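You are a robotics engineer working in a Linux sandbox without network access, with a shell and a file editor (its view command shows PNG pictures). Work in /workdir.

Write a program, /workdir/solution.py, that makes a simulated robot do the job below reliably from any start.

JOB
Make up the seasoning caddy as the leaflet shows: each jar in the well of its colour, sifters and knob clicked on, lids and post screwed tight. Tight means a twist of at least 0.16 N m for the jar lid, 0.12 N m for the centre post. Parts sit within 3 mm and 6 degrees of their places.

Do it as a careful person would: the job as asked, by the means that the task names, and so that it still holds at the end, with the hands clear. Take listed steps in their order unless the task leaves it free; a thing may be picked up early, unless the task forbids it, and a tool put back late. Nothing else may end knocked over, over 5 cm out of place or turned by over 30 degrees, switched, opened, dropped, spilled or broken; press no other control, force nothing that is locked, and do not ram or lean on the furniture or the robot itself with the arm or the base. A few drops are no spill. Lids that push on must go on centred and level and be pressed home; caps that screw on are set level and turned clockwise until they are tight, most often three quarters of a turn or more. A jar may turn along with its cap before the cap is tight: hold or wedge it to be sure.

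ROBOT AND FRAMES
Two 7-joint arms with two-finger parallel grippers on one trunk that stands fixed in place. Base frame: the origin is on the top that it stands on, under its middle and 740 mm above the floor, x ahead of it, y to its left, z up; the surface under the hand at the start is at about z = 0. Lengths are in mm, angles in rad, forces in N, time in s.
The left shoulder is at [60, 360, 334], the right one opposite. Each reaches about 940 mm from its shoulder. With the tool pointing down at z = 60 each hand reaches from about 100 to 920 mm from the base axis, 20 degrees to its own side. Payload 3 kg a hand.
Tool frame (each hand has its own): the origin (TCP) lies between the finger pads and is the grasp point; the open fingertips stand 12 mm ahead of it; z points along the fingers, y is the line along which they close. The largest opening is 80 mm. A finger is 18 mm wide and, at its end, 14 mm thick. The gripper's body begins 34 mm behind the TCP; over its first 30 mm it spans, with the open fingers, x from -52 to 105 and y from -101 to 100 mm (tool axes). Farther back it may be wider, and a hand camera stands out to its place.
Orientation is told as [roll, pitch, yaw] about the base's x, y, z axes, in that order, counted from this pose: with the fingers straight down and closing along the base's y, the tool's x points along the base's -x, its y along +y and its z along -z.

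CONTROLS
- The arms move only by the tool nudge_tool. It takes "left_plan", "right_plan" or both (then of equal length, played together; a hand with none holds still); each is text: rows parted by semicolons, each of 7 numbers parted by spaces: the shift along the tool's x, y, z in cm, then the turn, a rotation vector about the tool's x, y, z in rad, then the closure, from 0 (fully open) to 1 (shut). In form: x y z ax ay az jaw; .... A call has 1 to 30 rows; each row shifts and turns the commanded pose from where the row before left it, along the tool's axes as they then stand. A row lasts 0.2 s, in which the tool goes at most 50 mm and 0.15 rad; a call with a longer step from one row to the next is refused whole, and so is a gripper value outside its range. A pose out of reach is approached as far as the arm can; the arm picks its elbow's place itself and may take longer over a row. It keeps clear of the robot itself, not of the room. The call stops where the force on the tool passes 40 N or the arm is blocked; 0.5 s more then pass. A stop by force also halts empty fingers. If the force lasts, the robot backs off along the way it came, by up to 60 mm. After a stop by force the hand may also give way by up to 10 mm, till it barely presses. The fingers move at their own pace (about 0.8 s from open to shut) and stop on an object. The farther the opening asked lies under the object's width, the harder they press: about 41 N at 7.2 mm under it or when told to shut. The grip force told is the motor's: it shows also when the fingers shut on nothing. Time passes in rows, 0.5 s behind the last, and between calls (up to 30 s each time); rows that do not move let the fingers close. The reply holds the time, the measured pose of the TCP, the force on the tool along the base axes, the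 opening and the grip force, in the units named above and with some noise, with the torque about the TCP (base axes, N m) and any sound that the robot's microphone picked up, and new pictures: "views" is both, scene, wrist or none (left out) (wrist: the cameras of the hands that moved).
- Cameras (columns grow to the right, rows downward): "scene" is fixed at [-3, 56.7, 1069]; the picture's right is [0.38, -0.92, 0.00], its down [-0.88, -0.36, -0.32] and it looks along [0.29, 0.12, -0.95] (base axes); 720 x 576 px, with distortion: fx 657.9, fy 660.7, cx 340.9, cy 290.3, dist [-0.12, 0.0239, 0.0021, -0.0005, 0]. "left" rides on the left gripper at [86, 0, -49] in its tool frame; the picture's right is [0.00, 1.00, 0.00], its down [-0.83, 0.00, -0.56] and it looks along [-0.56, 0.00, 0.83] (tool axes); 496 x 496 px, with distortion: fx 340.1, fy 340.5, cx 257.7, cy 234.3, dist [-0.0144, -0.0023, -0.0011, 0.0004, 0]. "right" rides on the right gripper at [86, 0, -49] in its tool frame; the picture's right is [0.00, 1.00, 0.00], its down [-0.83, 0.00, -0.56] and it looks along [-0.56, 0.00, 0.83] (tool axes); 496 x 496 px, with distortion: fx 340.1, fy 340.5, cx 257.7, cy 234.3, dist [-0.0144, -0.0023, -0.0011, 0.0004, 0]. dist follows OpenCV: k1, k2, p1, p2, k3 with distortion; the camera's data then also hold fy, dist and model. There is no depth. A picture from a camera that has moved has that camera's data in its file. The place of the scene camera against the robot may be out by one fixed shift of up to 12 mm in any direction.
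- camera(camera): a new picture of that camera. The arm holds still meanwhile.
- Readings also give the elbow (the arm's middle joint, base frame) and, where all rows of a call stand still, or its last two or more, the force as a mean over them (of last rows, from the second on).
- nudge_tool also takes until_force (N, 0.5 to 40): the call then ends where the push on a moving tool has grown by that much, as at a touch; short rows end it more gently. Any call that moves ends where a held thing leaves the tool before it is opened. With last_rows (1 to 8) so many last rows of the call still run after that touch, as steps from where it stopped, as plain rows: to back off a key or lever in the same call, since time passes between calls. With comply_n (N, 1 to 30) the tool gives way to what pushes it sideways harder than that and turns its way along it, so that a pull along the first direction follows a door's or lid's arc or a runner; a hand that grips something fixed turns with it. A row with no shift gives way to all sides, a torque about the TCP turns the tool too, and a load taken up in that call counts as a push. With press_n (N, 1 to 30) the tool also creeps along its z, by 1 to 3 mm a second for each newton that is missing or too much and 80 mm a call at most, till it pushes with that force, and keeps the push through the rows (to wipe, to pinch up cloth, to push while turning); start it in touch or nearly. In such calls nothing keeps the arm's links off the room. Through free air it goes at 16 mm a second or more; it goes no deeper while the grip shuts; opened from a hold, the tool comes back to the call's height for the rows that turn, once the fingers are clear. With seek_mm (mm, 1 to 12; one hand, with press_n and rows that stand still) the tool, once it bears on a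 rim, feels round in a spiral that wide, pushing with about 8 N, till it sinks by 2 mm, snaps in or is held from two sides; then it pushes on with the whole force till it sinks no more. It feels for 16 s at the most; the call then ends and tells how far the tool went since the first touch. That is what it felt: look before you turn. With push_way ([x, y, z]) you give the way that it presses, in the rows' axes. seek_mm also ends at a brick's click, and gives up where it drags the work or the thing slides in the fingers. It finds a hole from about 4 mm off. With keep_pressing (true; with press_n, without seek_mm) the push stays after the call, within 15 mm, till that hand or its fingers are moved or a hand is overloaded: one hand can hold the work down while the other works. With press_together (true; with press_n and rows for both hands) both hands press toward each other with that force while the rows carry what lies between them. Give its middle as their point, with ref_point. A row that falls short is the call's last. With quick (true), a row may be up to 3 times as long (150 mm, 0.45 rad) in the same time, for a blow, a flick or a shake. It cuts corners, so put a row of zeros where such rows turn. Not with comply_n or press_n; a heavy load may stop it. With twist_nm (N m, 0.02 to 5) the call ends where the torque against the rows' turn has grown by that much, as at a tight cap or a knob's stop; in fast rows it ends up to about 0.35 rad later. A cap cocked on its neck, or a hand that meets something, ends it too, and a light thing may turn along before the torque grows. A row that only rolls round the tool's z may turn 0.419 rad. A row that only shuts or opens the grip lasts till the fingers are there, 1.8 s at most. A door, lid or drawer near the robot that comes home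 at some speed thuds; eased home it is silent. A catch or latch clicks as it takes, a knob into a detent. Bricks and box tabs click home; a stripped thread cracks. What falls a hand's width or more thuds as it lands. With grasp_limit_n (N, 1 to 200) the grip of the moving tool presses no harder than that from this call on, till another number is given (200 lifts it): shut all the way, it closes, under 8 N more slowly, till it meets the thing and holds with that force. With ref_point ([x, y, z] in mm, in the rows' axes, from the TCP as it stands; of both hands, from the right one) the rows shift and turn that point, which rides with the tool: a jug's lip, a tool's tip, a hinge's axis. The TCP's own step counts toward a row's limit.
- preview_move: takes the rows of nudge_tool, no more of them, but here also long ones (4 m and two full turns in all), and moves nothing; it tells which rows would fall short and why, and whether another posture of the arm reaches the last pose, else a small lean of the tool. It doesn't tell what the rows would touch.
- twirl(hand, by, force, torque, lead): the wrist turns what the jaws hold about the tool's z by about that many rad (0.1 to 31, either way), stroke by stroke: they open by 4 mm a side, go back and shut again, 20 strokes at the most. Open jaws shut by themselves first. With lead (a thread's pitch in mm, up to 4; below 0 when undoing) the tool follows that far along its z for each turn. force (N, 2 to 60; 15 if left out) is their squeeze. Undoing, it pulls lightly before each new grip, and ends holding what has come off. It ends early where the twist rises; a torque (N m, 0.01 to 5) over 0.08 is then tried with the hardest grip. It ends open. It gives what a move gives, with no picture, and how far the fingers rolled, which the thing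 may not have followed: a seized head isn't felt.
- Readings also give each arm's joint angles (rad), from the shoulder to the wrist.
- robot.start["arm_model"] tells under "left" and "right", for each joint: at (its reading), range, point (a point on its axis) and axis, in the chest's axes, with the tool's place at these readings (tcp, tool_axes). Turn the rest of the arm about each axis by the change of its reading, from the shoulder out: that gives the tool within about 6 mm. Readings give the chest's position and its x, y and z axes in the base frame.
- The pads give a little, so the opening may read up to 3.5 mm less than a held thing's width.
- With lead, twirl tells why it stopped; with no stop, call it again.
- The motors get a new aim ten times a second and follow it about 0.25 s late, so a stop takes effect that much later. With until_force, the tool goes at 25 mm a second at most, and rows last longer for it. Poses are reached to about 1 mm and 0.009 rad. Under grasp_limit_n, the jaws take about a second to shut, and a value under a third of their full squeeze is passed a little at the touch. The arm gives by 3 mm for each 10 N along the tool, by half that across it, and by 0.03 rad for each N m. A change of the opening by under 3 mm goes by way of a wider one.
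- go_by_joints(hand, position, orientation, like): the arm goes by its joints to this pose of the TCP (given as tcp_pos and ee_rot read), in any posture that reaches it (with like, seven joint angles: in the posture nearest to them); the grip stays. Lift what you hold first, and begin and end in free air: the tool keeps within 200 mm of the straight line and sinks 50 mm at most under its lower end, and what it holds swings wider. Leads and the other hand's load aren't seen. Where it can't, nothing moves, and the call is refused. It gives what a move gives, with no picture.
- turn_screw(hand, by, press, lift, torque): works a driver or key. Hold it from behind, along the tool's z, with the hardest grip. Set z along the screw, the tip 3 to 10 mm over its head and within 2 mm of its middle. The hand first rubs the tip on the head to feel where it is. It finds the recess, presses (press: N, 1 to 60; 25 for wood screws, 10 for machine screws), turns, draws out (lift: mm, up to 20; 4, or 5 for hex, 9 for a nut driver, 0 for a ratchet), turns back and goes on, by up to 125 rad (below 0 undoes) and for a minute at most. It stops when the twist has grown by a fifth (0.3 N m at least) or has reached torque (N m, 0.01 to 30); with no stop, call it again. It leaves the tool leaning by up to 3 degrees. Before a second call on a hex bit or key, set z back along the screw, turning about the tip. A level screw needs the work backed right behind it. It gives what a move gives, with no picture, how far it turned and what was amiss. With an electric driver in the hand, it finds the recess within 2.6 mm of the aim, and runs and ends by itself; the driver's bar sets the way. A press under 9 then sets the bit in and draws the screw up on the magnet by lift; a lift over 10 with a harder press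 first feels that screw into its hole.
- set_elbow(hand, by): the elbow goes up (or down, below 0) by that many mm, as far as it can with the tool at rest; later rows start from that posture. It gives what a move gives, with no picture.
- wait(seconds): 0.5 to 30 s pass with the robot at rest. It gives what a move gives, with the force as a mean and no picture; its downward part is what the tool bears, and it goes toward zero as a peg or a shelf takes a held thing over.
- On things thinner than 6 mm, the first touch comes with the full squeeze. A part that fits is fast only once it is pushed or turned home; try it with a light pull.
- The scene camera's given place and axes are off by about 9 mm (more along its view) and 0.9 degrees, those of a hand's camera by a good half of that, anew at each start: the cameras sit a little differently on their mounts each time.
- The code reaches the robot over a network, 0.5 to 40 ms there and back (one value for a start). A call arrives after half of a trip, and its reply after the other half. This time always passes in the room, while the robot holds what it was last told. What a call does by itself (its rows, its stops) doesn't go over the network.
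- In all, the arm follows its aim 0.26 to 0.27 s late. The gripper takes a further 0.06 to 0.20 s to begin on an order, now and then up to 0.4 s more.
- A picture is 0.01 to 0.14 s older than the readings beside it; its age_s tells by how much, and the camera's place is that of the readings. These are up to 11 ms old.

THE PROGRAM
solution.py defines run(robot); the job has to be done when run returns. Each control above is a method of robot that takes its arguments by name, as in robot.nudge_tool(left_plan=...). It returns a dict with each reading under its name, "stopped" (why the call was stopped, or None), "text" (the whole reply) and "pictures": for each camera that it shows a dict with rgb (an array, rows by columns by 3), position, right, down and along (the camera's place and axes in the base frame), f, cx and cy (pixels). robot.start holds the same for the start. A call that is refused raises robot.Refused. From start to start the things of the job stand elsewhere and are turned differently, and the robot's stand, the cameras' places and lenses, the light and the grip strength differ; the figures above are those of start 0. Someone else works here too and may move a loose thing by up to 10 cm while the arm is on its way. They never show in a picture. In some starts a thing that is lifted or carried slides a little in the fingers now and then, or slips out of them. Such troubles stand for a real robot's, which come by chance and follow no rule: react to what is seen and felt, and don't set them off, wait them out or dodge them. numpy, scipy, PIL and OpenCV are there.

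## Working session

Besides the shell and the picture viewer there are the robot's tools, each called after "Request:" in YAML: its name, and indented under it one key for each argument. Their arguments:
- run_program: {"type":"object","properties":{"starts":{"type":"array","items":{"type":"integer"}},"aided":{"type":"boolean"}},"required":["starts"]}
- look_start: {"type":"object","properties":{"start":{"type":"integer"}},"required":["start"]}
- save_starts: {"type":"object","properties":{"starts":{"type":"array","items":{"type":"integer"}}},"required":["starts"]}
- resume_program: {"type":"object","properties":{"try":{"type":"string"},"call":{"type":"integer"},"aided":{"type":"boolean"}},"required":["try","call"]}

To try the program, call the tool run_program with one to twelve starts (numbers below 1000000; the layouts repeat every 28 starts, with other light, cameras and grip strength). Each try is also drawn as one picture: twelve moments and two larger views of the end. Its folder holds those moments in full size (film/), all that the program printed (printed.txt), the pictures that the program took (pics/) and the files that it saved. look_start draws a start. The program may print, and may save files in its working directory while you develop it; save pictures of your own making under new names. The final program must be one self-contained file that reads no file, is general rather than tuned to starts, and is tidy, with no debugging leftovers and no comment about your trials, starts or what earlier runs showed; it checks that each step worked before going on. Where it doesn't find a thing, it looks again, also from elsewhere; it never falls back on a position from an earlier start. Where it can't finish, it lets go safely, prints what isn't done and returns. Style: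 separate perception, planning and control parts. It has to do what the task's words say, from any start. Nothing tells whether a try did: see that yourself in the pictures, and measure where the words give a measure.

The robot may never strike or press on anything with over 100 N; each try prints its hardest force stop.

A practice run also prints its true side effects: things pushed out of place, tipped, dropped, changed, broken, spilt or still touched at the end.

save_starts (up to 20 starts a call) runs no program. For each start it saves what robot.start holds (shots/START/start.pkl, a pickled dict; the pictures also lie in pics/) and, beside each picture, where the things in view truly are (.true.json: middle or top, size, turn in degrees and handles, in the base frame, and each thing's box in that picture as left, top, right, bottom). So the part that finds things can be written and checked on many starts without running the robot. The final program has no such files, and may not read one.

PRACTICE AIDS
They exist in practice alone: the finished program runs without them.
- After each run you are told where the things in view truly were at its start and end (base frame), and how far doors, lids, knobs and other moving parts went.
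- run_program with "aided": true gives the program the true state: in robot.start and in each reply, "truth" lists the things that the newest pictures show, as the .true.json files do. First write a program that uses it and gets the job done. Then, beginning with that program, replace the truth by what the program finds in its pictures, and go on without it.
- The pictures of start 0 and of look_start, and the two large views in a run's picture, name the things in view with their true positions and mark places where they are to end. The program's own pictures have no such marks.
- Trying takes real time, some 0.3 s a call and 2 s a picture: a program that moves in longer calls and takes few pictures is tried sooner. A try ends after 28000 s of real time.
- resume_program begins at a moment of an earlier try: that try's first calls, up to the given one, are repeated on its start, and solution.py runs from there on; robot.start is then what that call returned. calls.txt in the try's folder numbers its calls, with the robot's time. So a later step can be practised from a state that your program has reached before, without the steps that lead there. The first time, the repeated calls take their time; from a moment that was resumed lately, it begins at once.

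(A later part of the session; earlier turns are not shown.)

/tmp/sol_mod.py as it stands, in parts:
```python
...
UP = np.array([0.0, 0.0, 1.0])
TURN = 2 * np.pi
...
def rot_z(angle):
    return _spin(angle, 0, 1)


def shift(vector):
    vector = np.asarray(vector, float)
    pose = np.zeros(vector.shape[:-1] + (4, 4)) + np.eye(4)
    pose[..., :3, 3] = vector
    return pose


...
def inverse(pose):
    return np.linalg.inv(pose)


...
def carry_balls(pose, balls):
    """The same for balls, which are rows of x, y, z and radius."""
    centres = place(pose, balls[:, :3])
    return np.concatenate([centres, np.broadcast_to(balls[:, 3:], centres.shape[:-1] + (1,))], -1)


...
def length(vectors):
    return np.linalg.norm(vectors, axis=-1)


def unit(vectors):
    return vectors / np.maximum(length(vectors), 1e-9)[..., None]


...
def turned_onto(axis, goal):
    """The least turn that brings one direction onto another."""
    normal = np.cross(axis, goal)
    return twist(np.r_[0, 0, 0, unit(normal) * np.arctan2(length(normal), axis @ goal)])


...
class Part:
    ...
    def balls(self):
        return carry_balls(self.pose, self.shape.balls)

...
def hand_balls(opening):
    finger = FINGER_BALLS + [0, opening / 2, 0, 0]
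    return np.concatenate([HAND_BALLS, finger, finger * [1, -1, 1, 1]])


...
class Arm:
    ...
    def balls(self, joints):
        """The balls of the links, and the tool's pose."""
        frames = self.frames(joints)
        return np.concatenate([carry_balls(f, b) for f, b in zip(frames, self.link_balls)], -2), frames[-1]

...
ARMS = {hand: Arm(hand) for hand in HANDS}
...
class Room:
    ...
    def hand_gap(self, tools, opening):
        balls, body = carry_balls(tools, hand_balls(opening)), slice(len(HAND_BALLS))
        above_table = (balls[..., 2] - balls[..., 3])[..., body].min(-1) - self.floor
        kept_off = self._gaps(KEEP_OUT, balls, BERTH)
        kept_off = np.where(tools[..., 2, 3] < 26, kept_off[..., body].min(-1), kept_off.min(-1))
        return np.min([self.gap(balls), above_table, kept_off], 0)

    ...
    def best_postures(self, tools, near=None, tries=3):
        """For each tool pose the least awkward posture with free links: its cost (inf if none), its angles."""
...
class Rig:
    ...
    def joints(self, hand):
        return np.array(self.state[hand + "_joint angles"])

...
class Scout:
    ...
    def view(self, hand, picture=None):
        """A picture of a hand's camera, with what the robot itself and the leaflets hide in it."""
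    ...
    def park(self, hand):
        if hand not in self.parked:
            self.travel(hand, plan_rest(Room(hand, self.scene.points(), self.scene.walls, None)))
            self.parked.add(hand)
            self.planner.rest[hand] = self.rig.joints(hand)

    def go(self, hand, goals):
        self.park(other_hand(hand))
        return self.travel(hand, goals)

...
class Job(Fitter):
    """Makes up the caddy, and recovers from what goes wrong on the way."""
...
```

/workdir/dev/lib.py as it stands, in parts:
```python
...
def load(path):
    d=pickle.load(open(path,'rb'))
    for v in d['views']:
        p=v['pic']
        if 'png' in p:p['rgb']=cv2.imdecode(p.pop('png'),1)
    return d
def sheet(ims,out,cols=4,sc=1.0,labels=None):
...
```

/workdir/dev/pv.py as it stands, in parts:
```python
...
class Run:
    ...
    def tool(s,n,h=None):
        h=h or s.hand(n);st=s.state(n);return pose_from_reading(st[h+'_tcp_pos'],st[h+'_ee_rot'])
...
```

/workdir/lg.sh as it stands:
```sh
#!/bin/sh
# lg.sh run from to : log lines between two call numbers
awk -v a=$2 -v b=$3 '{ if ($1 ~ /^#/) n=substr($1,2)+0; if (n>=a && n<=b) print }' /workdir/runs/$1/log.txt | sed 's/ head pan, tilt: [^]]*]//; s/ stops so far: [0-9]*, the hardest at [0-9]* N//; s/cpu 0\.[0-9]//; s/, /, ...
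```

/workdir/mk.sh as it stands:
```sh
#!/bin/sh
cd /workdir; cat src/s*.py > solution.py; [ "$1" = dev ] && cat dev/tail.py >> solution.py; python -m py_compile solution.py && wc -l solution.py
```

View /workdir/runs/024_start4/film.png

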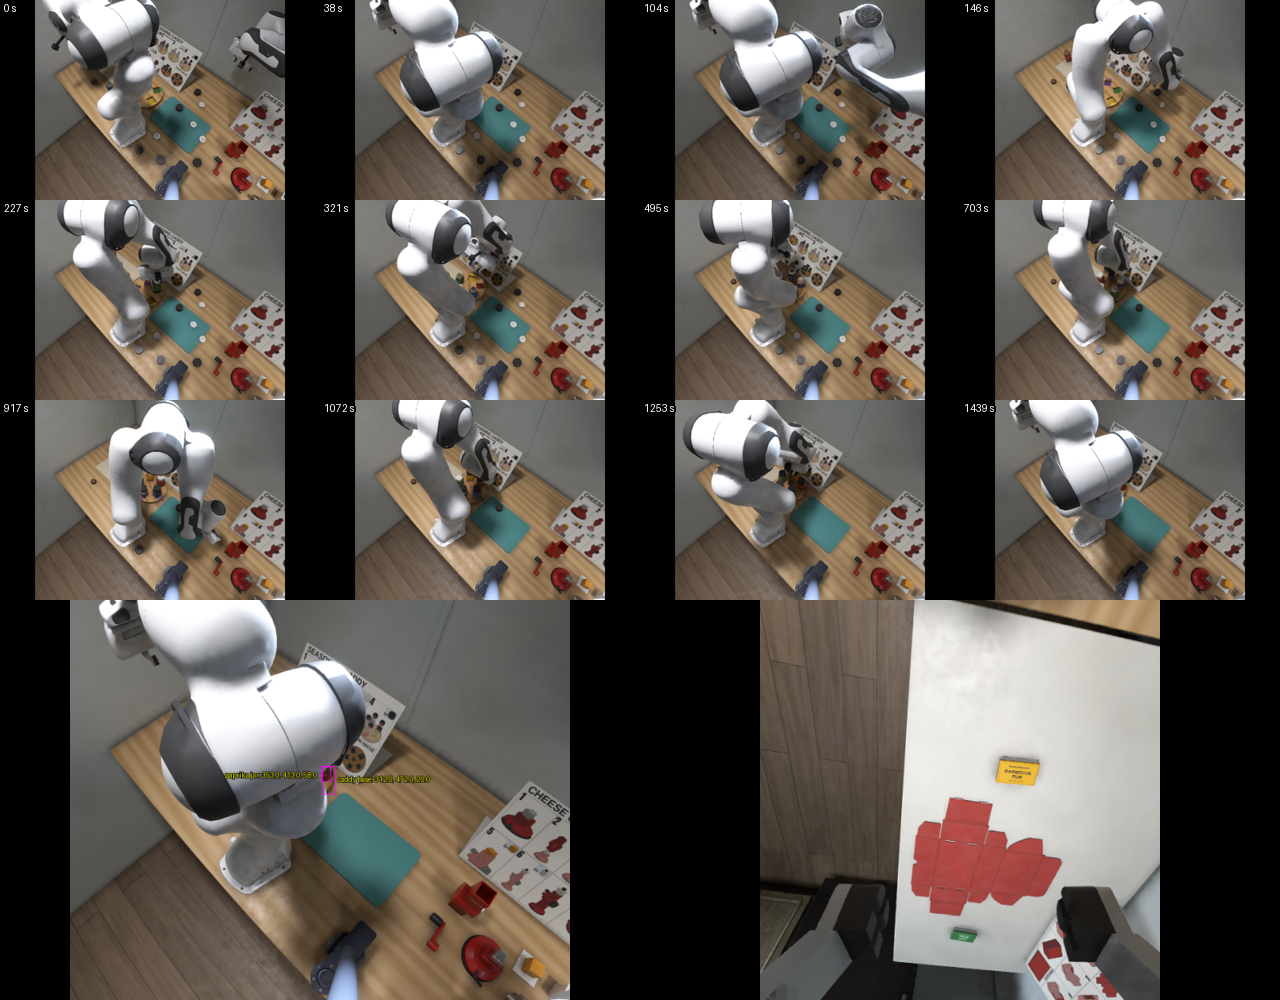

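```bash
cd /workdir; export OMP_NUM_THREADS=1 OPENBLAS_NUM_THREADS=1; cat dev/pv.py dev/lib.py | head -120; cat > dev/c1.py <<'E'
from dev.lib import *
import pickle
np.set_printoptions(precision=0, suppress=True, linewidth=200)
for run in ('024_start4','024_start13','024_start24'):
    d=pickle.load(open(f'runs/{run}/rec.pkl','rb'))
    print(run,'walls',d['check'][0]['walls'])
    for n,(c,k,r) in enumerate(d['rec'],1):
        if r and r.get('stopped') and ('limit' in r['stopped'] or 'blocked' in r['stopped']):
            h='left' if 'left hand' in r['stopped'] else 'right'
            j=np.array(r[h+'_joint angles']); links,tool=ARMS[h].balls(j)
            hb=carry_balls(tool,hand_balls(r[h+'_opening']))
            b=np.r_[links,hb]
            i=np.argmax(b[:,0]+b[:,3]); ih=np.argmax(hb[:,0]+hb[:,3]); iz=np.argmax(hb[:,2]+hb[:,3])
            print(n,c,h,'maxx',b[i],i>=len(links),'hand maxx',hb[ih],'hand top',hb[iz], 'tcp',tool[:3,3])
E
python -m dev.c1
```

```text
# views of a real run, by my call number
from dev.rec import *
class Run:
    def __init__(s,folder):
        s.r=rec(folder);s.folder=folder
        files=sorted([f for f in glob.glob(f'/workdir/runs/{folder}/pics/*.png') if not os.path.basename(f).startswith('000')],key=lambda f:int(os.path.basename(f).split('_')[0]))
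        calls=[i+1 for i,(c,k,rep) in enumerate(s.r['rec']) if c=='camera' and rep]
        assert len(files)==len(calls),(len(files),len(calls))
        s.file=dict(zip(calls,files));s.call={int(os.path.basename(f).split('_')[0]):c for c,f in s.file.items()}
        s.cams={h:Camera(*v) for h,v in s.r['check'][-1]['cams'].items()}
    def state(s,n):return next((rep for c,k,rep in s.r['rec'][:n][::-1] if rep and 'left_tcp_pos' in rep),s.r['start'])
    def hand(s,n):return s.r['rec'][n-1][1]['camera']
    def tool(s,n,h=None):
        h=h or s.hand(n);st=s.state(n);return pose_from_reading(st[h+'_tcp_pos'],st[h+'_ee_rot'])
    def truth(s,n,name):return [t for t in s.r['rec'][n-1][2].get('truth',[]) if NAME.get(t['name'])==name]
    def scene(s,n):
        st=[c for c in s.r['check'] if c['call']<=n][-1];sc=Scene(np.zeros((1,4)),np.random.default_rng(0))
        class J:scene=sc;cameras={}
        restore(J,st,s.r['sums']);return sc
    def view(s,n):
        h=s.hand(n);p=dict(s.r['rec'][n-1][2]['pictures'][h]);p['rgb']=cv2.imread(s.file[n])[...,::-1]
        v=View(p,s.cams[h],s.tool(n));st=s.state(n);o=other_hand(h)
        B=lambda h:np.concatenate([ARMS[h].balls(np.array(st[h+'_joint angles']))[0],carry_balls(s.tool(n,h),hand_balls(st[h+'_opening']))])
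        v.fixed_depth=v.depth_with(np.concatenate([B(h)[-2*len(FINGER_BALLS):]+[0,0,0,2],B(o),balls_at(STAND[::3],10)]))
        return v
def overlay(v,parts,half=90,sc=2,gamma=0.55,depth=None,cols=((0,255,0),(255,0,0),(0,255,255))):
    c=np.int32(v.pixels(place(inverse(v.pose),parts[0].middle[None]))[0][0])
    im=cv2.getRectSubPix(np.uint8(255*(v.rgb/255.)**gamma),(2*half,2*half),(float(c[0])-.5,float(c[1])-.5));im=cv2.resize(im,None,fx=sc,fy=sc,interpolation=cv2.INTER_CUBIC)
    for p,col in zip(parts,cols):
        a,b=visible_edges(p.shape,p.pose,v,v.fixed_depth if depth is None else depth)
        if len(a):
            for u in (v.pixels((a+b)/2)[0]-c+half+.5)*sc-.5:cv2.circle(im,tuple(np.int32(u*16).tolist()),12,col,-1,cv2.LINE_AA,4)
    return im
import sys,glob,pickle,os,time,json
_src=''.join(open(f).read() for f in sorted(glob.glob('/workdir/src/s*.py')))
open('/tmp/sol_mod.py','w').write(_src)
exec(compile(_src,'/tmp/sol_mod.py','exec'))
np.set_printoptions(precision=2,suppress=True,linewidth=170)
def load(path):
    d=pickle.load(open(path,'rb'))
    for v in d['views']:
        p=v['pic']
        if 'png' in p:p['rgb']=cv2.imdecode(p.pop('png'),1)
    return d
def sheet(ims,out,cols=4,sc=1.0,labels=None):
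    ims=[cv2.resize(np.ascontiguousarray(i[...,::-1]),None,fx=sc,fy=sc,interpolation=cv2.INTER_AREA if sc<1 else cv2.INTER_CUBIC) for i in ims]
    H=max(i.shape[0] for i in ims);W=max(i.shape[1] for i in ims);rows=(len(ims)+cols-1)//cols
    M=np.zeros((rows*H,cols*W,3),np.uint8)
    for k,i in enumerate(ims):
        if labels:cv2.putText(i,str(labels[k]),(4,14),0,0.45,(0,255,255),1)
        M[k//cols*H:k//cols*H+i.shape[0],k%cols*W:k%cols*W+i.shape[1]]=i
    cv2.imwrite(out,M,[1,90])
024_start4 walls [  732.  1088. -1300.]
82 go_by_joints left maxx [664. 392. 796.  19.] True hand maxx [664. 392. 796.  19.] hand top [601. 365. 818.  28.] tcp [626. 408. 691.]
83 go_by_joints left maxx [665. 390. 795.  19.] True hand maxx [665. 390. 795.  19.] hand top [602. 363. 817.  28.] tcp [627. 405. 689.]
84 go_by_joints left maxx [663. 401. 792.  19.] True hand maxx [663. 401. 792.  19.] hand top [600. 373. 813.  28.] tcp [627. 414. 686.]
85 go_by_joints left maxx [664. 396. 794.  19.] True hand maxx [664. 396. 794.  19.] hand top [601. 369. 815.  28.] tcp [628. 408. 687.]
86 go_by_joints left maxx [664. 398. 793.  19.] True hand maxx [664. 398. 793.  19.] hand top [601. 370. 815.  28.] tcp [629. 409. 687.]
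87 go_by_joints left maxx [663. 399. 792.  19.] True hand maxx [663. 399. 792.  19.] hand top [601. 371. 813.  28.] tcp [629. 409. 685.]
88 go_by_joints left maxx [662. 410. 790.  19.] True hand maxx [662. 410. 790.  19.] hand top [600. 380. 810.  28.] tcp [629. 418. 683.]
89 go_by_joints left maxx [664. 433. 779.  19.] True hand maxx [664. 433. 779.  19.] hand top [603. 402. 801.  28.] tcp [632. 434. 671.]
90 go_by_joints left maxx [665. 433. 778.  19.] True hand maxx [665. 433. 778.  19.] hand top [604. 403. 800.  28.] tcp [632. 433. 670.]
91 go_by_joints left maxx [666. 441. 774.  19.] True hand maxx [666. 441. 774.  19.] hand top [605. 410. 796.  28.] tcp [633. 440. 666.]
92 go_by_joints left maxx [666. 444. 773.  19.] True hand maxx [666. 444. 773.  19.] hand top [605. 413. 795.  28.] tcp [634. 441. 664.]
93 go_by_joints left maxx [667. 452. 768.  19.] True hand maxx [667. 452. 768.  19.] hand top [606. 420. 791.  28.] tcp [634. 446. 660.]
024_start13 walls [  772.   584. -1300.]
462 go_by_joints right maxx [ 649. -179.  849.   11.] True hand maxx [ 649. -179.  849.   11.] hand top [ 583. -200.  901.   28.] tcp [ 616. -231.  769.]
024_start24 walls [  780.   832. -1300.]
336 go_by_joints left maxx [624. 144. 796.  11.] True hand maxx [624. 144. 796.  11.] hand top [583. 201. 846.  28.] tcp [540. 111. 748.]
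337 wait left maxx [620. 139. 799.  11.] True hand maxx [620. 139. 799.  11.] hand top [579. 195. 849.  28.] tcp [537. 108. 749.]
545 go_by_joints left maxx [683. 224. 827.  11.] True hand maxx [683. 224. 827.  11.] hand top [605. 201. 854.  28.] tcp [653. 253. 734.]
546 go_by_joints left maxx [684. 218. 826.  11.] True hand maxx [684. 218. 826.  11.] hand top [605. 204. 855.  28.] tcp [657. 245. 732.]
547 go_by_joints left maxx [688. 213. 825.  11.] True hand maxx [688. 213. 825.  11.] hand top [608. 204. 854.  28.] tcp [662. 241. 731.]
548 go_by_joints left maxx [690. 210. 820.  11.] True hand maxx [690. 210. 820.  11.] hand top [610. 205. 849.  28.] tcp [665. 240. 726.]
549 go_by_joints left maxx [689. 206. 812.  11.] True hand maxx [689. 206. 812.  11.] hand top [609. 203. 842.  28.] tcp [665. 237. 719.]
550 go_by_joints left maxx [690. 201. 809.  11.] True hand maxx [690. 201. 809.  11.] hand top [610. 200. 839.  28.] tcp [666. 233. 716.]
551 go_by_joints left maxx [702. 213. 740.   5.] True hand maxx [702. 213. 740.   5.] hand top [612. 203. 839.  28.] tcp [674. 230. 717.]
552 go_by_joints left maxx [704. 209. 737.   5.] True hand maxx [704. 209. 737.   5.] hand top [613. 203. 835.  28.] tcp [677. 227. 714.]
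553 go_by_joints left maxx [704. 207. 736.   5.] True hand maxx [704. 207. 736.   5.] hand top [613. 202. 834.  28.] tcp [678. 226. 713.]
554 go_by_joints left maxx [707. 204. 737.   5.] True hand maxx [707. 204. 737.   5.] hand top [613. 203. 833.  28.] tcp [681. 223. 713.]
555 go_by_joints left maxx [708. 200. 737.   5.] True hand maxx [708. 200. 737.   5.] hand top [614. 203. 832.  28.] tcp [683. 220. 712.]
556 go_by_joints left maxx [707. 199. 736.   5.] True hand maxx [707. 199. 736.   5.] hand top [614. 202. 832.  28.] tcp [683. 221. 712.]
557 go_by_joints left maxx [709. 196. 732.   5.] True hand maxx [709. 196. 732.   5.] hand top [615. 200. 829.  28.] tcp [685. 219. 709.]
558 go_by_joints left maxx [711. 190. 734.   5.] True hand maxx [711. 190. 734.   5.] hand top [617. 202. 828.  28.] tcp [690. 214. 709.]
559 go_by_joints left maxx [711. 189. 732.   5.] True hand maxx [711. 189. 732.   5.] hand top [616. 201. 826.  28.] tcp [690. 213. 709.]
560 go_by_joints left maxx [714. 188. 734.   5.] True hand maxx [714. 188. 734.   5.] hand top [616. 199. 826.  28.] tcp [694. 213. 710.]
```

```bash
cd /workdir; export OMP_NUM_THREADS=1; cat > dev/c2.py <<'E'
from dev.lib import *
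ims=[];lab=[]
for s in (4,13,24,0,22,18):
    im=cv2.imread(f'runs/024_start{s}/film/00_0s.png')[...,::-1]; ims.append(np.uint8(255*(im/255.)**0.7)); lab.append(s)
sheet(ims,'/tmp/a.jpg',3,0.75,lab)
E
python -m dev.c2; ls runs/024_start4/pics | head -3; ls runs/*/ -d | wc -l; cat dev/rec.py | head -30
```

```text
000_left.json
000_left.png
000_right.json
70
from dev.p0 import *
def rec(folder):return pickle.load(open(f'/workdir/runs/{folder}/rec.pkl','rb'))
def truth0(r):
    T=[]
    for rep in [r['start']]+[x[2] for x in r['rec'] if x[2]]:
        for t in rep.get('truth',[]):
            if t['name'] in NAME and not any(u['name']==t['name'] and length(np.array(u['centre'])-t['centre'])<5 for u in T):T.append(t)
    return T
def restore(job,st,sums):
    s=job.scene
    s.parts=[Part(n,p) for n,p,_ in st['parts']]
    for p,(_,_,b) in zip(s.parts,st['parts']):p.base=None if b is None else s.parts[b]
    s.leaflets,s.clutter,s.walls,s.near_walls=st['leaflets'],st['clutter'],st['walls'],st['near_walls']
    s.table.sums=sums;s.floor=s.table.heights()
    for h,c in job.cameras.items():c.mount,c.error,c.cast=st['cams'][h]
if __name__=='__main__':
  for f in sys.argv[1:]:
    r=rec(f.split('/')[-1]);T=truth0(r);out=[]
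    for n,pose,_ in r['check'][0]['parts']:
        p=Part(n,pose);c=[t for t in T if NAME[t['name']]==n]
        if not c:out.append(n+' untold');continue
        t=min(c,key=lambda t:length(p.middle-t['centre']));e=p.middle-t['centre']
        if length(e)>2.5 or abs(np.degrees(lean(pose))-t['tilt'])>3:out.append(f"{n} {e.round(0)} {np.degrees(lean(pose)):.0f}:{t['tilt']}")
    print(f,' | '.join(out))
```

View /tmp/a.jpg

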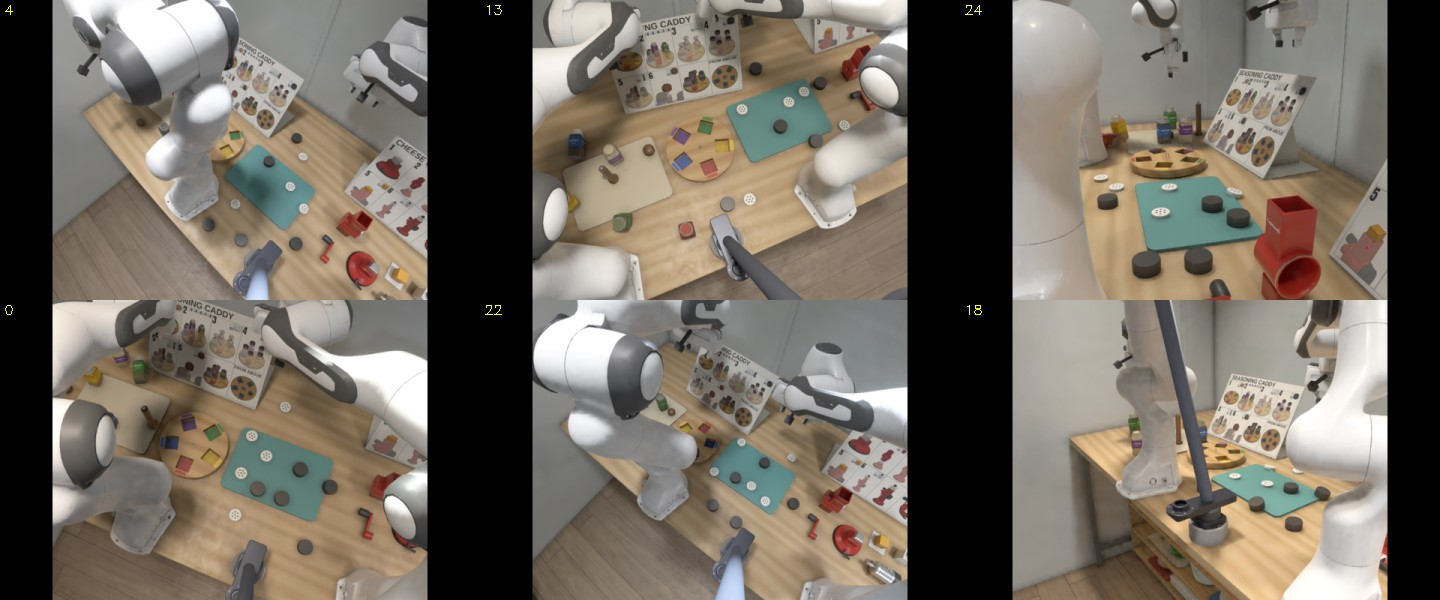

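```bash
cd /workdir; cat > dev/cfg.py <<'E'
def main(g, robot):
    globals().update(g)
    job = Job(robot)
    job.park('left')
    room = job.planner.room('right')
    for eye, target in (([150, -150, 620], [750, 100, 800]), ([150, -330, 560], [750, -100, 800]), ([250,-100,620],[350,700,800]), ([300,-400,620],[700,-900,800])):
        ray = unit(np.array(target, float) - eye)
        mount = job.cameras['right'].mount
        cams = shift(eye) @ turned_onto(UP, ray) @ rot_z(np.arange(24) * TURN / 24)
        tools = cams @ inverse(mount)
        c, j = room.best_postures(tools, job.rig.joints('right'))
        c[room.hand_gap(tools, 80) < 20] = np.inf
        ok = [j[i] for i in np.argsort(c)[:4] if np.isfinite(c[i])]
        try:
            if ok:
                job.go('right', ok); job.view('right')
        except Trouble as e:
            print(e)
E
./mk.sh dev
```

```text
2714 solution.py
```

Request:
run_program:
  starts: [4,24]
  aided: true

```text
start 4: the program ran to its end; ended at 14 s after 12 calls; force stops 0; side effects: none; picture: runs/025_start4/film.png
truly, at the start (base frame, mm): caddy base middle [260.0, 460.0, 20.0], turned -90.0 degrees; paprika jar middle [269.0, 886.0, 56.0], turned 70.0 degrees; turmeric jar middle [238.0, 632.0, 56.0], turned 114.0 degrees; oregano jar middle [475.0, 798.0, 48.0], turned 112.0 degrees; garlic jar middle [265.0, 734.0, 56.0], turned -125.0 degrees; pepper jar middle [111.0, 642.0, 48.0], turned 177.0 degrees; sifter middle [81.0, 496.0, 5.0], turned -140.0 degrees; jar lid middle [-27.0, 223.0, 11.0], turned -16.0 degrees; sifter middle [270.0, 3.0, 11.0], turned 154.0 degrees; jar lid middle [329.0, 229.0, 19.0], turned 179.0 degrees; sifter middle [101.0, 208.0, 5.0], turned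 -177.0 degrees; jar lid middle [18.0, 100.0, 11.0], turned -158.0 degrees; sifter middle [458.0, 139.0, 5.0], turned -163.0 degrees; jar lid middle [146.0, -54.0, 11.0], turned -2.0 degrees; sifter middle [304.0, 96.0, 13.0], turned -99.0 degrees; jar lid middle [513.0, 215.0, 11.0], turned 0.0 degrees
truly, at the end (base frame, mm): caddy base middle [260.0, 460.0, 20.0], turned -90.0 degrees; paprika jar middle [269.0, 886.0, 56.0], turned 70.0 degrees; turmeric jar middle [238.0, 632.0, 56.0], turned 114.0 degrees; oregano jar middle [475.0, 798.0, 48.0], turned 112.0 degrees; garlic jar middle [265.0, 734.0, 56.0], turned -125.0 degrees; pepper jar middle [111.0, 642.0, 48.0], turned 177.0 degrees; sifter middle [81.0, 496.0, 5.0], turned -140.0 degrees; jar lid middle [-27.0, 223.0, 11.0], turned -16.0 degrees; sifter middle [270.0, 3.0, 11.0], turned 154.0 degrees; jar lid middle [329.0, 229.0, 19.0], turned 179.0 degrees; sifter middle [101.0, 208.0, 5.0], turned -177.0 degrees; jar lid middle [18.0, 100.0, 11.0], turned -158.0 degrees; sifter middle [458.0, 139.0, 5.0], turned -163.0 degrees; jar lid middle [146.0, -54.0, 11.0], turned -2.0 degrees; sifter middle [304.0, 96.0, 13.0], turned -99.0 degrees; jar lid middle [513.0, 215.0, 11.0], turned 0.0 degrees
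t 14.3 calls 12 cpu 1

start 24: the program ran to its end; ended at 14 s after 12 calls; force stops 0; side effects: none; picture: runs/025_start24/film.png
truly, at the start (base frame, mm): caddy base middle [310.0, 210.0, 20.0], turned -90.0 degrees; paprika jar middle [126.0, 497.0, 22.0], turned 154.0 degrees; turmeric jar middle [177.0, 555.0, 52.0], turned -48.0 degrees; oregano jar middle [393.0, 653.0, 56.0], turned -159.0 degrees; garlic jar middle [413.0, 434.0, 56.0], turned 4.0 degrees; pepper jar middle [333.0, 437.0, 56.0], turned 10.0 degrees; sifter middle [241.0, -119.0, 13.0], turned 20.0 degrees; jar lid middle [385.0, -189.0, 19.0], turned 92.0 degrees; sifter middle [154.0, 65.0, 5.0], turned -106.0 degrees; jar lid middle [194.0, -287.0, 11.0], turned 16.0 degrees; sifter middle [114.0, 142.0, 5.0], turned 8.0 degrees; jar lid middle [353.0, -115.0, 19.0], turned -25.0 degrees; sifter middle [427.0, -51.0, 10.0], turned -2.0 degrees; jar lid middle [132.0, -26.0, 11.0], turned -63.0 degrees; sifter middle [281.0, 10.0, 13.0], turned -46.0 degrees; jar lid middle [277.0, -298.0, 11.0], turned -81.0 degrees
truly, at the end (base frame, mm): caddy base middle [310.0, 210.0, 20.0], turned -90.0 degrees; paprika jar middle [126.0, 497.0, 22.0], turned 154.0 degrees; turmeric jar middle [177.0, 555.0, 52.0], turned -48.0 degrees; oregano jar middle [393.0, 653.0, 56.0], turned -159.0 degrees; garlic jar middle [413.0, 434.0, 56.0], turned 4.0 degrees; pepper jar middle [333.0, 437.0, 56.0], turned 10.0 degrees; sifter middle [241.0, -119.0, 13.0], turned 20.0 degrees; jar lid middle [385.0, -189.0, 19.0], turned 92.0 degrees; sifter middle [154.0, 65.0, 5.0], turned -106.0 degrees; jar lid middle [194.0, -287.0, 11.0], turned 16.0 degrees; sifter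 middle [114.0, 142.0, 5.0], turned 8.0 degrees; jar lid middle [353.0, -115.0, 19.0], turned -25.0 degrees; sifter middle [427.0, -51.0, 10.0], turned -2.0 degrees; jar lid middle [132.0, -26.0, 11.0], turned -63.0 degrees; sifter middle [281.0, 10.0, 13.0], turned -46.0 degrees; jar lid middle [277.0, -298.0, 11.0], turned -81.0 degrees
t 14.2 calls 12 cpu 1
```

```bash
cd /workdir; export OMP_NUM_THREADS=1; cat > dev/c2.py <<'E'
from dev.lib import *
ims=[];lab=[]
for s in (4,24):
    for f in sorted(glob.glob(f'runs/025_start{s}/pics/*.png')):
        if '000_' in f: continue
        im=cv2.imread(f)[...,::-1]; j=json.load(open(f[:-3]+'json'))
        a=np.array(j['down']); r=np.array(j['right'])
        ang=np.degrees(np.arctan2(-r[2],-a[2]))
        ims.append(im); lab.append(f'{s} {os.path.basename(f)}'); print(f,j['position'],j['along'],j['down'])
sheet(ims,'/tmp/a.jpg',4,0.8,lab)
E
python -m dev.c2
```

```text
runs/025_start4/pics/007_right.png [149.1, -150.9, 618.5] [0.8897, 0.3715, 0.2653] [-0.4548, 0.6707, 0.586]
runs/025_start4/pics/011_right.png [250.6, -102.0, 618.3] [0.1197, 0.9685, 0.2181] [-0.6311, -0.0953, 0.7698]
runs/025_start4/pics/014_right.png [299.3, -398.5, 618.8] [0.6028, -0.7518, 0.2675] [0.16, 0.4424, 0.8824]
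runs/025_start24/pics/007_right.png [148.7, -149.8, 620.2] [0.8897, 0.3726, 0.2636] [-0.4545, 0.6709, 0.586]
runs/025_start24/pics/010_right.png [248.8, -100.3, 619.6] [0.1184, 0.9683, 0.2201] [-0.4071, -0.1548, 0.9001]
runs/025_start24/pics/014_right.png [298.8, -398.8, 619.7] [0.6021, -0.752, 0.2685] [0.1601, 0.4431, 0.882]
```

View /tmp/a.jpg

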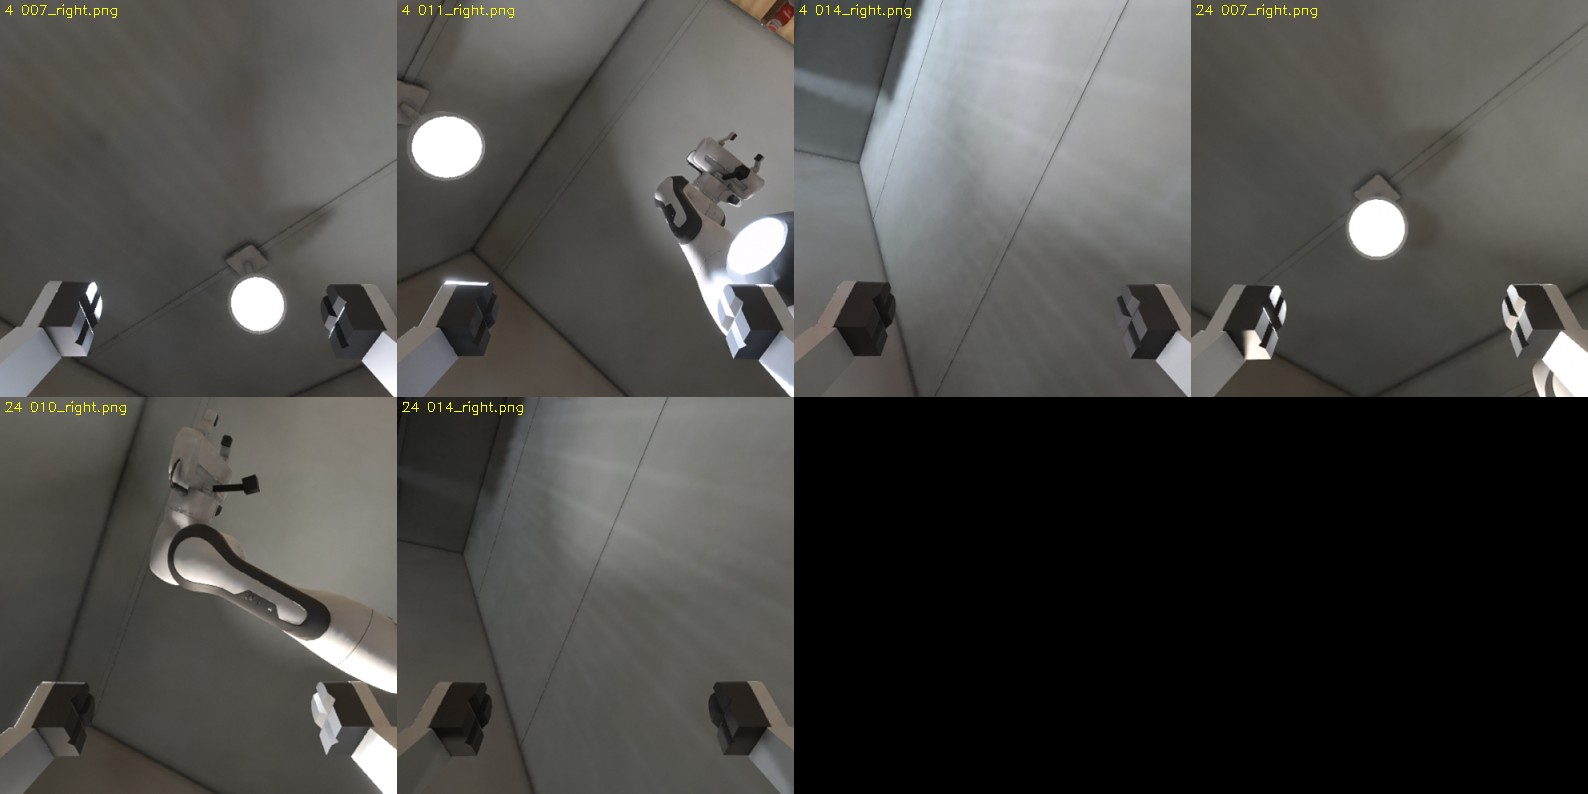

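```bash
cd /workdir; export OMP_NUM_THREADS=1; cat > dev/c2.py <<'E'
from dev.lib import *
def rays(f):
    im=cv2.imread(f); j=json.load(open(f[:-3]+'json'))
    m=np.uint8(im.min(2)>245); n,l,st,c=cv2.connectedComponentsWithStats(m); out=[]
    for i in range(1,n):
        if st[i,4]>1500:
            r=unit(np.array(j['right'])*(c[i,0]-j['cx'])/j['f']+np.array(j['down'])*(c[i,1]-j['cy'])/j['f']+j['along']); out.append((np.array(j['position']),r,st[i]))
    return out
A=rays('runs/025_start4/pics/007_right.png');B=rays('runs/025_start4/pics/011_right.png');print(A,B,rays('runs/025_start24/pics/007_right.png'),sep='\n')
for a in A:
    for b in B:
        M=sum(np.eye(3)-np.outer(r,r) for _,r,_ in (a,b)); p=np.linalg.solve(M,sum((np.eye(3)-np.outer(r,r))@o for o,r,_ in (a,b))); print(p,length(np.cross(p-a[0],a[1])), a[2][2]/340*length(p-a[0]))
sheet([np.uint8(255*(cv2.imread(f'runs/025_start4/pics/{n}_right.png')[...,::-1]/255.)**0.6) for n in ('007','011')],'/tmp/a.jpg',2,1.4)
E
python -m dev.c2
```

```text
[(array([ 149.1, -150.9,  618.5]), array([0.62, 0.71, 0.34]), array([ 289,  347,   65,   66, 3386], dtype=int32))]
[(array([ 250.6, -102. ,  618.3]), array([0.56, 0.73, 0.38]), array([  19,  146,   87,   76, 5113], dtype=int32)), (array([ 250.6, -102. ,  618.3]), array([-0.38,  0.92,  0.04]), array([ 413,  273,   71,   71, 3403], dtype=int32)), (array([ 250.6, -102. ,  618.3]), array([-0.37,  0.9 ,  0.24]), array([ 355,  306,   66,  113, 1504], dtype=int32))]
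[(array([ 148.7, -149.8,  620.2]), array([0.81, 0.42, 0.4 ]), array([ 198,  250,   69,   70, 3787], dtype=int32)), (array([ 148.7, -149.8,  620.2]), array([0.42, 0.9 , 0.12]), array([ 440,  415,   56,   81, 2826], dtype=int32))]
[645.3  410.25 887.6 ] 0.4385303885570906 152.1645357731321
[227.77 -65.58 638.87] 20.160312275922916 22.52562557772067
[228.34 -59.02 645.63] 15.500136703020521 23.76829147014733
```

View /tmp/a.jpg

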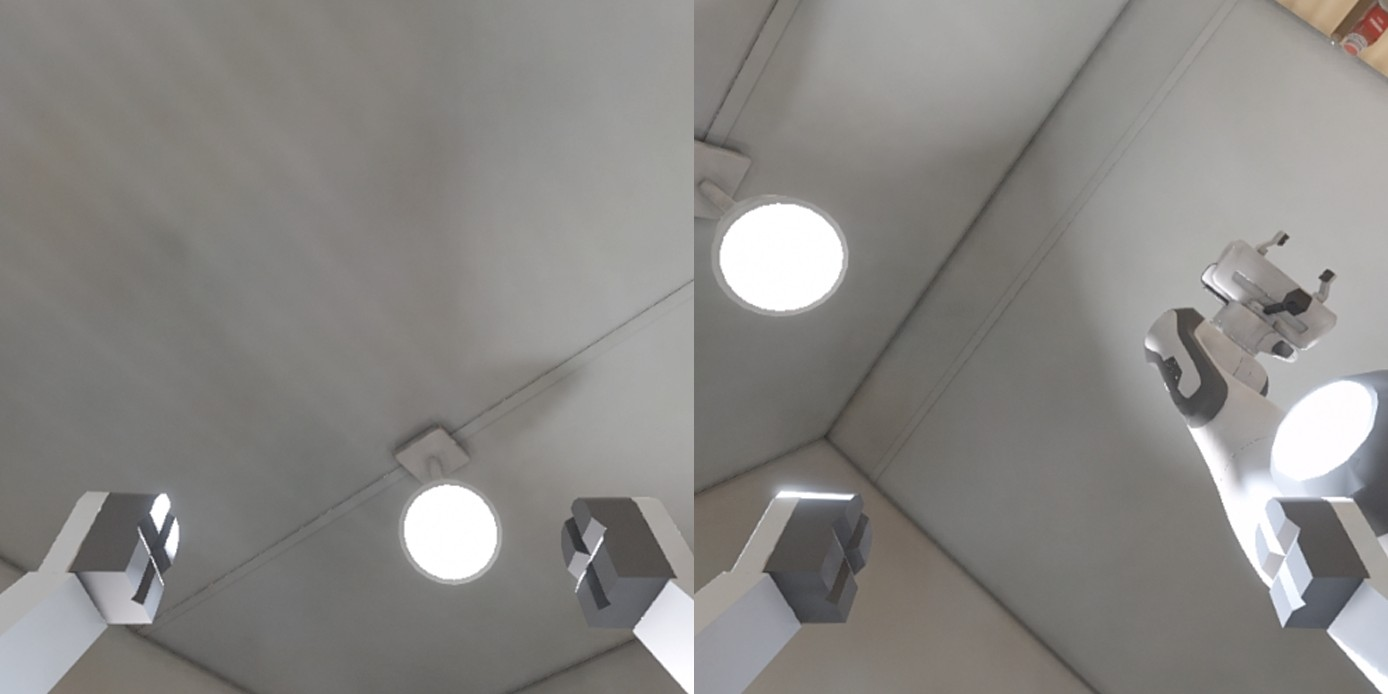

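```bash
cd /workdir; for s in 0 3 4 8 13 18 22 27; do echo "== $s: $(grep -B1 'STROKE.*True' runs/024_start$s/log.txt | grep -o 'STROKE.*\|T=\[[^]]*\]' | sed 's/STROKE//; s/True turned//; s/T=\[.*, /T/; s/\]//' | tr '\n' ' ')"; done; grep -n "CONFIRM\|FIND\|MOVE\|RECOVER" runs/024_start0/log.txt | grep -i "red jar" | cut -c1-210 | head -50
```

```text
== 0: T0.1  lid  7.92 T0.11  lid  7.96 T0.17  lid  7.91 T0.09  lid  7.88 T0.1  lid  7.92 T-0.13  post  18.89 
== 3: T-0.04  lid  7.98 T0.06  lid  7.87 T0.01  lid  7.95 T0.04  lid  7.97 T0.04  lid  7.93 T-0.08  post  18.95 
== 4: T0.13  lid  7.92 T0.15  lid  7.94 T0.1  lid  7.93 T0.11  lid  7.86 T0.09  lid  7.86 T-0.05  post  18.91 
== 8: T0.09  lid  7.94 T0.07  lid  7.98 T0.0  lid  7.93 T0.02  lid  7.93 T0.19  lid  7.91 T-0.11  post  18.88 
== 13: T0.13  lid  7.91 T0.09  lid  7.94 T0.18  lid  7.91 T0.17  lid  7.97 T0.15  lid  7.94 T-0.14  post  18.86 
== 18: T0.16  lid  7.92 T0.11  lid  7.92 T0.12  lid  7.96 T0.01  lid  7.97 T0.14  lid  7.92 T-0.14  post  18.87 
== 22: T0.12  lid  7.92 T0.01  lid  7.93 T0.0  lid  7.87 T0.04  lid  7.92 T0.13  lid  7.91 T0.02  post  19.02 
== 27: T0.03  lid  7.94 T-0.03  lid  7.93 T0.13  lid  7.92 T0.14  lid  7.92 T0.11  lid  7.92 
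37:FIND red jar [[143.0, 750.0, 22.0]]
234:MOVE red jar left from [142.7 751.6  21.9] to table [140. 752.   0.] cost 6.8
239:CONFIRM red jar False grades [0.24, 0.06] moved [0. 0. 0.] at [142.7 751.6  21.9] err [ 0.7  0.6 -6.1] tilt 90:90
240:RECOVER the red jar is not where it was
247:FIND red jar [[143.0, 751.0, 22.0]]
249:MOVE red jar left from [142.8 751.2  21.9] to table [140. 752.   0.] cost 6.9
253:CONFIRM red jar True grades [0.2, 0.08, 0.23, 0.21] moved [-0.7  1.   0. ] at [142.1 752.3  21.9] err [ 0.1  1.3 -6.1] tilt 90:90
259:RECOVER the red jar is not where it was
266:FIND red jar [[142.0, 753.0, 28.0]]
268:MOVE red jar left from [142.3 752.5  27.5] to table [140. 752.   0.] cost 14.1
273:CONFIRM red jar True grades [0.3, 0.15, 0.31, 0.32, 0.15] moved [ 0.2 -0.4 -0. ] at [142.5 752.1  27.5] err [ 0.5  1.1 -0.5] tilt 90:90
279:RECOVER the red jar is not where it was
286:FIND red jar [[143.0, 752.0, 22.0]]
288:MOVE red jar left from [143.2 752.4  21.9] to table [140. 752.   0.] cost 6.9
292:CONFIRM red jar True grades [0.24, 0.05, 0.2, 0.18] moved [-0.5  0.9 -0. ] at [142.8 753.3  21.9] err [-0.2  0.3 -6.1] tilt 90:90
297:RECOVER the red jar is not where it was
304:FIND red jar [[144.0, 752.0, 22.0]]
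306:MOVE red jar left from [143.9 751.8  21.9] to table [140. 752.   0.] cost 6.8
309:CONFIRM red jar True grades [0.24, 0.17, 0.26, 0.23] moved [-0.7  1.1  0. ] at [143.1 752.9  21.9] err [ 0.1 -0.1 -6.1] tilt 90:90
315:RECOVER the red jar is not where it was
322:FIND red jar [[144.0, 752.0, 26.0]]
324:MOVE red jar left from [143.5 752.2  26.2] to table [140. 752.   0.] cost 9.6
327:CONFIRM red jar True grades [0.26, 0.18, 0.28, 0.23] moved [ 1.3 -1.3 -4.3] at [144.8 750.9  21.9] err [ 1.8 -2.1 -6.1] tilt 90:90
328:RECOVER the red jar lies otherwise than it seemed from afar
330:MOVE red jar left from [144.8 750.9  21.9] to table [148. 752.   0.] cost 6.4
333:CONFIRM red jar True grades [0.2, 0.11, 0.23, 0.22] moved [-1.8  1.3  0. ] at [143.  752.2  22. ] err [ 0.  -0.8 -6. ] tilt 90:90
338:RECOVER the red jar is not where it was
345:FIND red jar [[146.0, 752.0, 22.0]]
347:MOVE red jar left from [145.8 752.   21.9] to table [148. 752.   0.] cost 6.9
351:CONFIRM red jar True grades [0.22, 0.04, 0.22, 0.21] moved [-0.8  1.   0. ] at [145.  752.9  21.9] err [ 0.   0.9 -6.1] tilt 90:90
356:RECOVER the red jar is not where it was
363:FIND red jar [[145.0, 752.0, 26.0]]
365:MOVE red jar left from [145.4 751.7  26.2] to table [148. 752.   0.] cost 9.8
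369:CONFIRM red jar True grades [0.23, 0.13, 0.23, 0.22] moved [ 0.5  0.7 -4.3] at [146.  752.4  21.9] err [ 1.   1.4 -6.1] tilt 90:90
370:RECOVER the red jar lies otherwise than it seemed from afar
372:MOVE red jar left from [146.  752.4  21.9] to table [148. 752.   0.] cost 6.4
375:CONFIRM red jar True grades [0.24, 0.06, 0.2, 0.18] moved [-1.  -0.6  0. ] at [144.9 751.8  21.9] err [-0.1  0.8 -6.1] tilt 90:90
380:RECOVER the red jar is not where it was
387:FIND red jar [[145.0, 751.0, 26.0]]
389:MOVE red jar left from [145.  751.   26.5] to table [148. 752.   0.] cost 10.6
392:CONFIRM red jar True grades [0.27, 0.12, 0.24, 0.13] moved [-0.  -0.3  2.4] at [145.  750.7  28.9] err [ 0.  -0.3  0.9] tilt 90:90
393:RECOVER the red jar lies otherwise than it seemed from afar
395:MOVE red jar left from [145.  750.7  28.9] to table [148. 752.   0.] cost 13.7
399:CONFIRM red jar True grades [0.31, 0.27, 0.17, 0.28, -0.15] moved [-0.5 -0.  -0.8] at [144.6 750.6  28.1] err [-0.4 -0.4  0.1] tilt 89:90
416:MOVE red jar left from [148.  752.   47.7] to seat [303.6 248.2  10. ] cost 4.3
420:CONFIRM red jar False grades [0.32, 0.49] moved [0. 0. 0.] at [148.  752.   47.7] err [ 3.   1.  -0.3] tilt 0:0
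421:RECOVER the red jar is not where it was
428:FIND red jar [[145.0, 751.0, 47.0]]
430:MOVE red jar left from [144.8 750.6  47.5] to seat [303.6 248.2  10. ] cost 4.3
434:CONFIRM red jar True grades [0.62, 0.56, 0.59, 0.55] moved [-0.1 -0.1 -0. ] at [144.7 750.5  47.5] err [-0.3 -0.5 -0.5] tilt 0:0
```

```bash
cd /workdir; ./lg.sh 024_start0 196 212 220; echo; grep -n "RECOVER\|CONFIRM.*False" runs/024_start0/log.txt | tail -8 | cut -c1-200; sed -n 395,412p runs/024_start0/log.txt | cut -c1-220
```

```text
  #196 372.1 nudge1 l  p=[120.1,751.5,22.1] e=[0,0.77,-3.12] F=[1.1,-0.9,0] T=[-0.02,-0.01,-0.02] op=56.0 
  #197 373.4 nudge1 l  p=[120.1,751.5,22.1] e=[0,0.77,-3.12] F=[-0.5,0.1,-0.4] T=[0.01,0.03,0.01] op=58.9 
  #198 374.9 nudge5 l  p=[82.6,750.9,61.8] e=[0,0.77,-3.12] F=[-0.2,0.4,-0.5] T=[0.02,0.01,0] op=58.9 
RECOVER the red jar is not where it was
ADVANCE jar at call 198
  #199 377.2 go_by l  p=[52.8,776.1,127.8] e=[0,0.9,2.88] F=[1.0,0.1,-0.1] T=[0,0.01,-0.05] op=58.9 cpu 1.0
  #200 camera left 
  #201 378.4 go_by l  p=[52.7,776.0,164.0] e=[0,0.9,2.88] F=[-0.5,-0.6,-0.1] T=[0,-0.03,-0.05] op=58.9 
  #202 380.2 go_by l  p=[161.2,733.4,160.5] e=[0,0,2.36] F=[1.0,-0.8,0.1] T=[0.02,0.01,0.01] op=58.9 
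  #203 camera left 
FIND red jar [[142.0,753.0,28.0]]
ADVANCE jar at call 203
MOVE red jar left from [142.3 752.5  27.5] to table [140. 752.   0.] cost 14.1
  #204 386.0 go_by l  p=[161.1,733.3,266.1] e=[0,0,2.36] F=[1.0,-0.6,0.1] T=[-0.02,0,0.02] op=58.9 cpu 4.5
  #205 387.8 go_by l  p=[105.1,735.5,118.1] e=[-0.09,0.4,2.57] F=[-0.3,0.6,0.1] T=[0,0.02,-0.02] op=58.9 
  #206 390.0 go_by l  p=[81.3,738.8,67.1] e=[-0.46,0.72,2.83] F=[-0.5,-0.1,0.1] T=[-0.01,-0.02,-0.02] op=58.9 
  #207 camera left 
CONFIRM red jar True grades [0.3,0.15,0.31,0.32,0.15] moved [ 0.2 -0.4 -0. ] at [142.5 752.1  27.5] err [ 0.5  1.1 -0.5] tilt 90:90
  #208 393.9 nudge15 l {'until_force': 5} p=[119.5,753.7,29.9] e=[-0.48,0.7,2.81] F=[-1.1,-1.0,-0.6] T=[0.01,-0.01,0.04] op=58.9 
  #209 394.8 go_by l  p=[120.1,752.2,30.8] e=[-0.48,0.7,2.81] F=[0.6,-0.7,0.5] T=[-0.01,0.01,0] op=58.9 
  #210 396.2 nudge1 l  p=[120.1,752.3,30.8] e=[-0.48,0.7,2.81] F=[0.1,0.6,0.8] T=[0.02,-0.01,0.03] op=53.7 
  #211 397.4 nudge1 l  p=[120.1,752.3,30.7] e=[-0.48,0.7,2.81] F=[0.7,-0.1,-0.9] T=[-0.02,0,0.01] op=58.8 
  #212 398.9 nudge5 l  p=[81.4,739.3,68.5] e=[-0.48,0.7,2.81] F=[0.6,-0.8,-0.6] T=[-0.04,0,0.0] op=58.8 
RECOVER the red jar is not where it was
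ADVANCE jar at call 212

393:RECOVER the red jar lies otherwise than it seemed from afar
420:CONFIRM red jar False grades [0.32, 0.49] moved [0. 0. 0.] at [148.  752.   47.7] err [ 3.   1.  -0.3] tilt 0:0
421:RECOVER the red jar is not where it was
556:CONFIRM sifter False grades [-0.3, -0.36] moved [0. 0. 0.] at [460.   40.    4.3] err [-5.  -5.  -0.7] tilt 0:0
557:RECOVER the sifter is not where it was
993:CONFIRM knob False grades [0.49, 0.48] moved [0. 0. 0.] at [318.1 818.4  14.1] 
994:RECOVER the knob is not where it was
1011:RECOVER the knob slipped out of the fingers
MOVE red jar left from [145.  750.7  28.9] to table [148. 752.   0.] cost 13.7
  #283 516.4 go_by l  p=[86.1, 763.7, 170.7] e=[0.35, 0.73, -2.96] F=[-0.2, -0.1, 0.6] T=[0.01, 0.03, 0.02] op=58.1 cpu 2.1
  #284 521.1 go_by l  p=[93.8, 770.9, 75.4] e=[-0.47, -0.53, 0.21] F=[-0.9, 0.0, 0.3] T=[0.02, -0.04, -0.01] op=58.1 cpu 0.0
  #285 camera left cpu 0.0
CONFIRM red jar True grades [0.31, 0.27, 0.17, 0.28, -0.15] moved [-0.5 -0.  -0.8] at [144.6 750.6  28.1] err [-0.4 -0.4  0.1] tilt 89:90
  #286 525.0 nudge15 l {'until_force': 5} p=[121.9, 752.5, 33.6] e=[-0.56, -0.47, 0.23] F=[-1.2, -0.5, 2.5] T=[0.09, 0.02, 0.0] op=57.9 cpu 0.3
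  #287 526.5 nudge1 l  p=[122.9, 752.1, 33.3] e=[-0.55, -0.47, 0.23] F=[1.1, -0.8, 3.1] T=[-0.01, 0.02, 0.0] op=43.6 cpu 0.0
  #288 camera left cpu 0.0
HELD red jar support [0.26] best 0.39 change [-1.1 -0.   0.2 -0.3 -1.5 -0.2] given err [-1.5  0.9  1. ] tilt 88:90 seen err [-0.3  1.4  1.8] tilt 90:90
  #289 528.6 nudge4 l  p=[121.4, 752.3, 75.3] e=[-0.55, -0.47, 0.23] F=[-0.2, 0.9, -0.1] T=[-0.02, 0.01, 0.04] op=43.6 cpu 0.7
  #290 531.5 go_by l  p=[81.3, 718.0, 191.1] e=[-0.47, 0.26, 0.12] F=[0.5, 0.4, 0.0] T=[0.02, 0.0, -0.01] op=43.6 cpu 1.1
  #291 533.4 go_by l  p=[21.0, 737.3, 319.9] e=[0.42, 0.68, 0.66] F=[-1.2, 0.7, -1.1] T=[-0.04, -0.02, -0.04] op=43.6 cpu 0.0
  #292 535.5 go_by l  p=[148.4, 751.9, 112.0] e=[0.0, 1.0, 0.0] F=[-0.9, -0.4, -0.8] T=[0.01, -0.01, 0.04] op=43.6 cpu 0.0
  #293 camera left cpu 0.0
HELD red jar support [0.36] best 0.44 change [-0.3 -0.  -0.5 -0.1 -1.8 -0.3] given err [2.1 0.1 1. ] tilt 1:2 seen err [3.5 0.2 1. ] tilt 3:2
  #294 537.0 go_by l  p=[151.8, 752.2, 95.5] e=[-0.02, 1.03, -0.01] F=[1.8, 0.5, -0.7] T=[0.0, -0.03, 0.0] op=43.6 cpu 0.7
  #295 539.9 nudge19 l {'until_force': 4} p=[151.7, 751.7, 72.3] e=[-0.0, 1.03, -0.01] F=[0.2, -0.8, 0.1] T=[0.02, -0.01, -0.03] op=43.6 cpu 0.0 stopped in row 12 (left hand): force changed; the commanded pose now lies o
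LOWERED to [-0.1  0.1  2.8]
```

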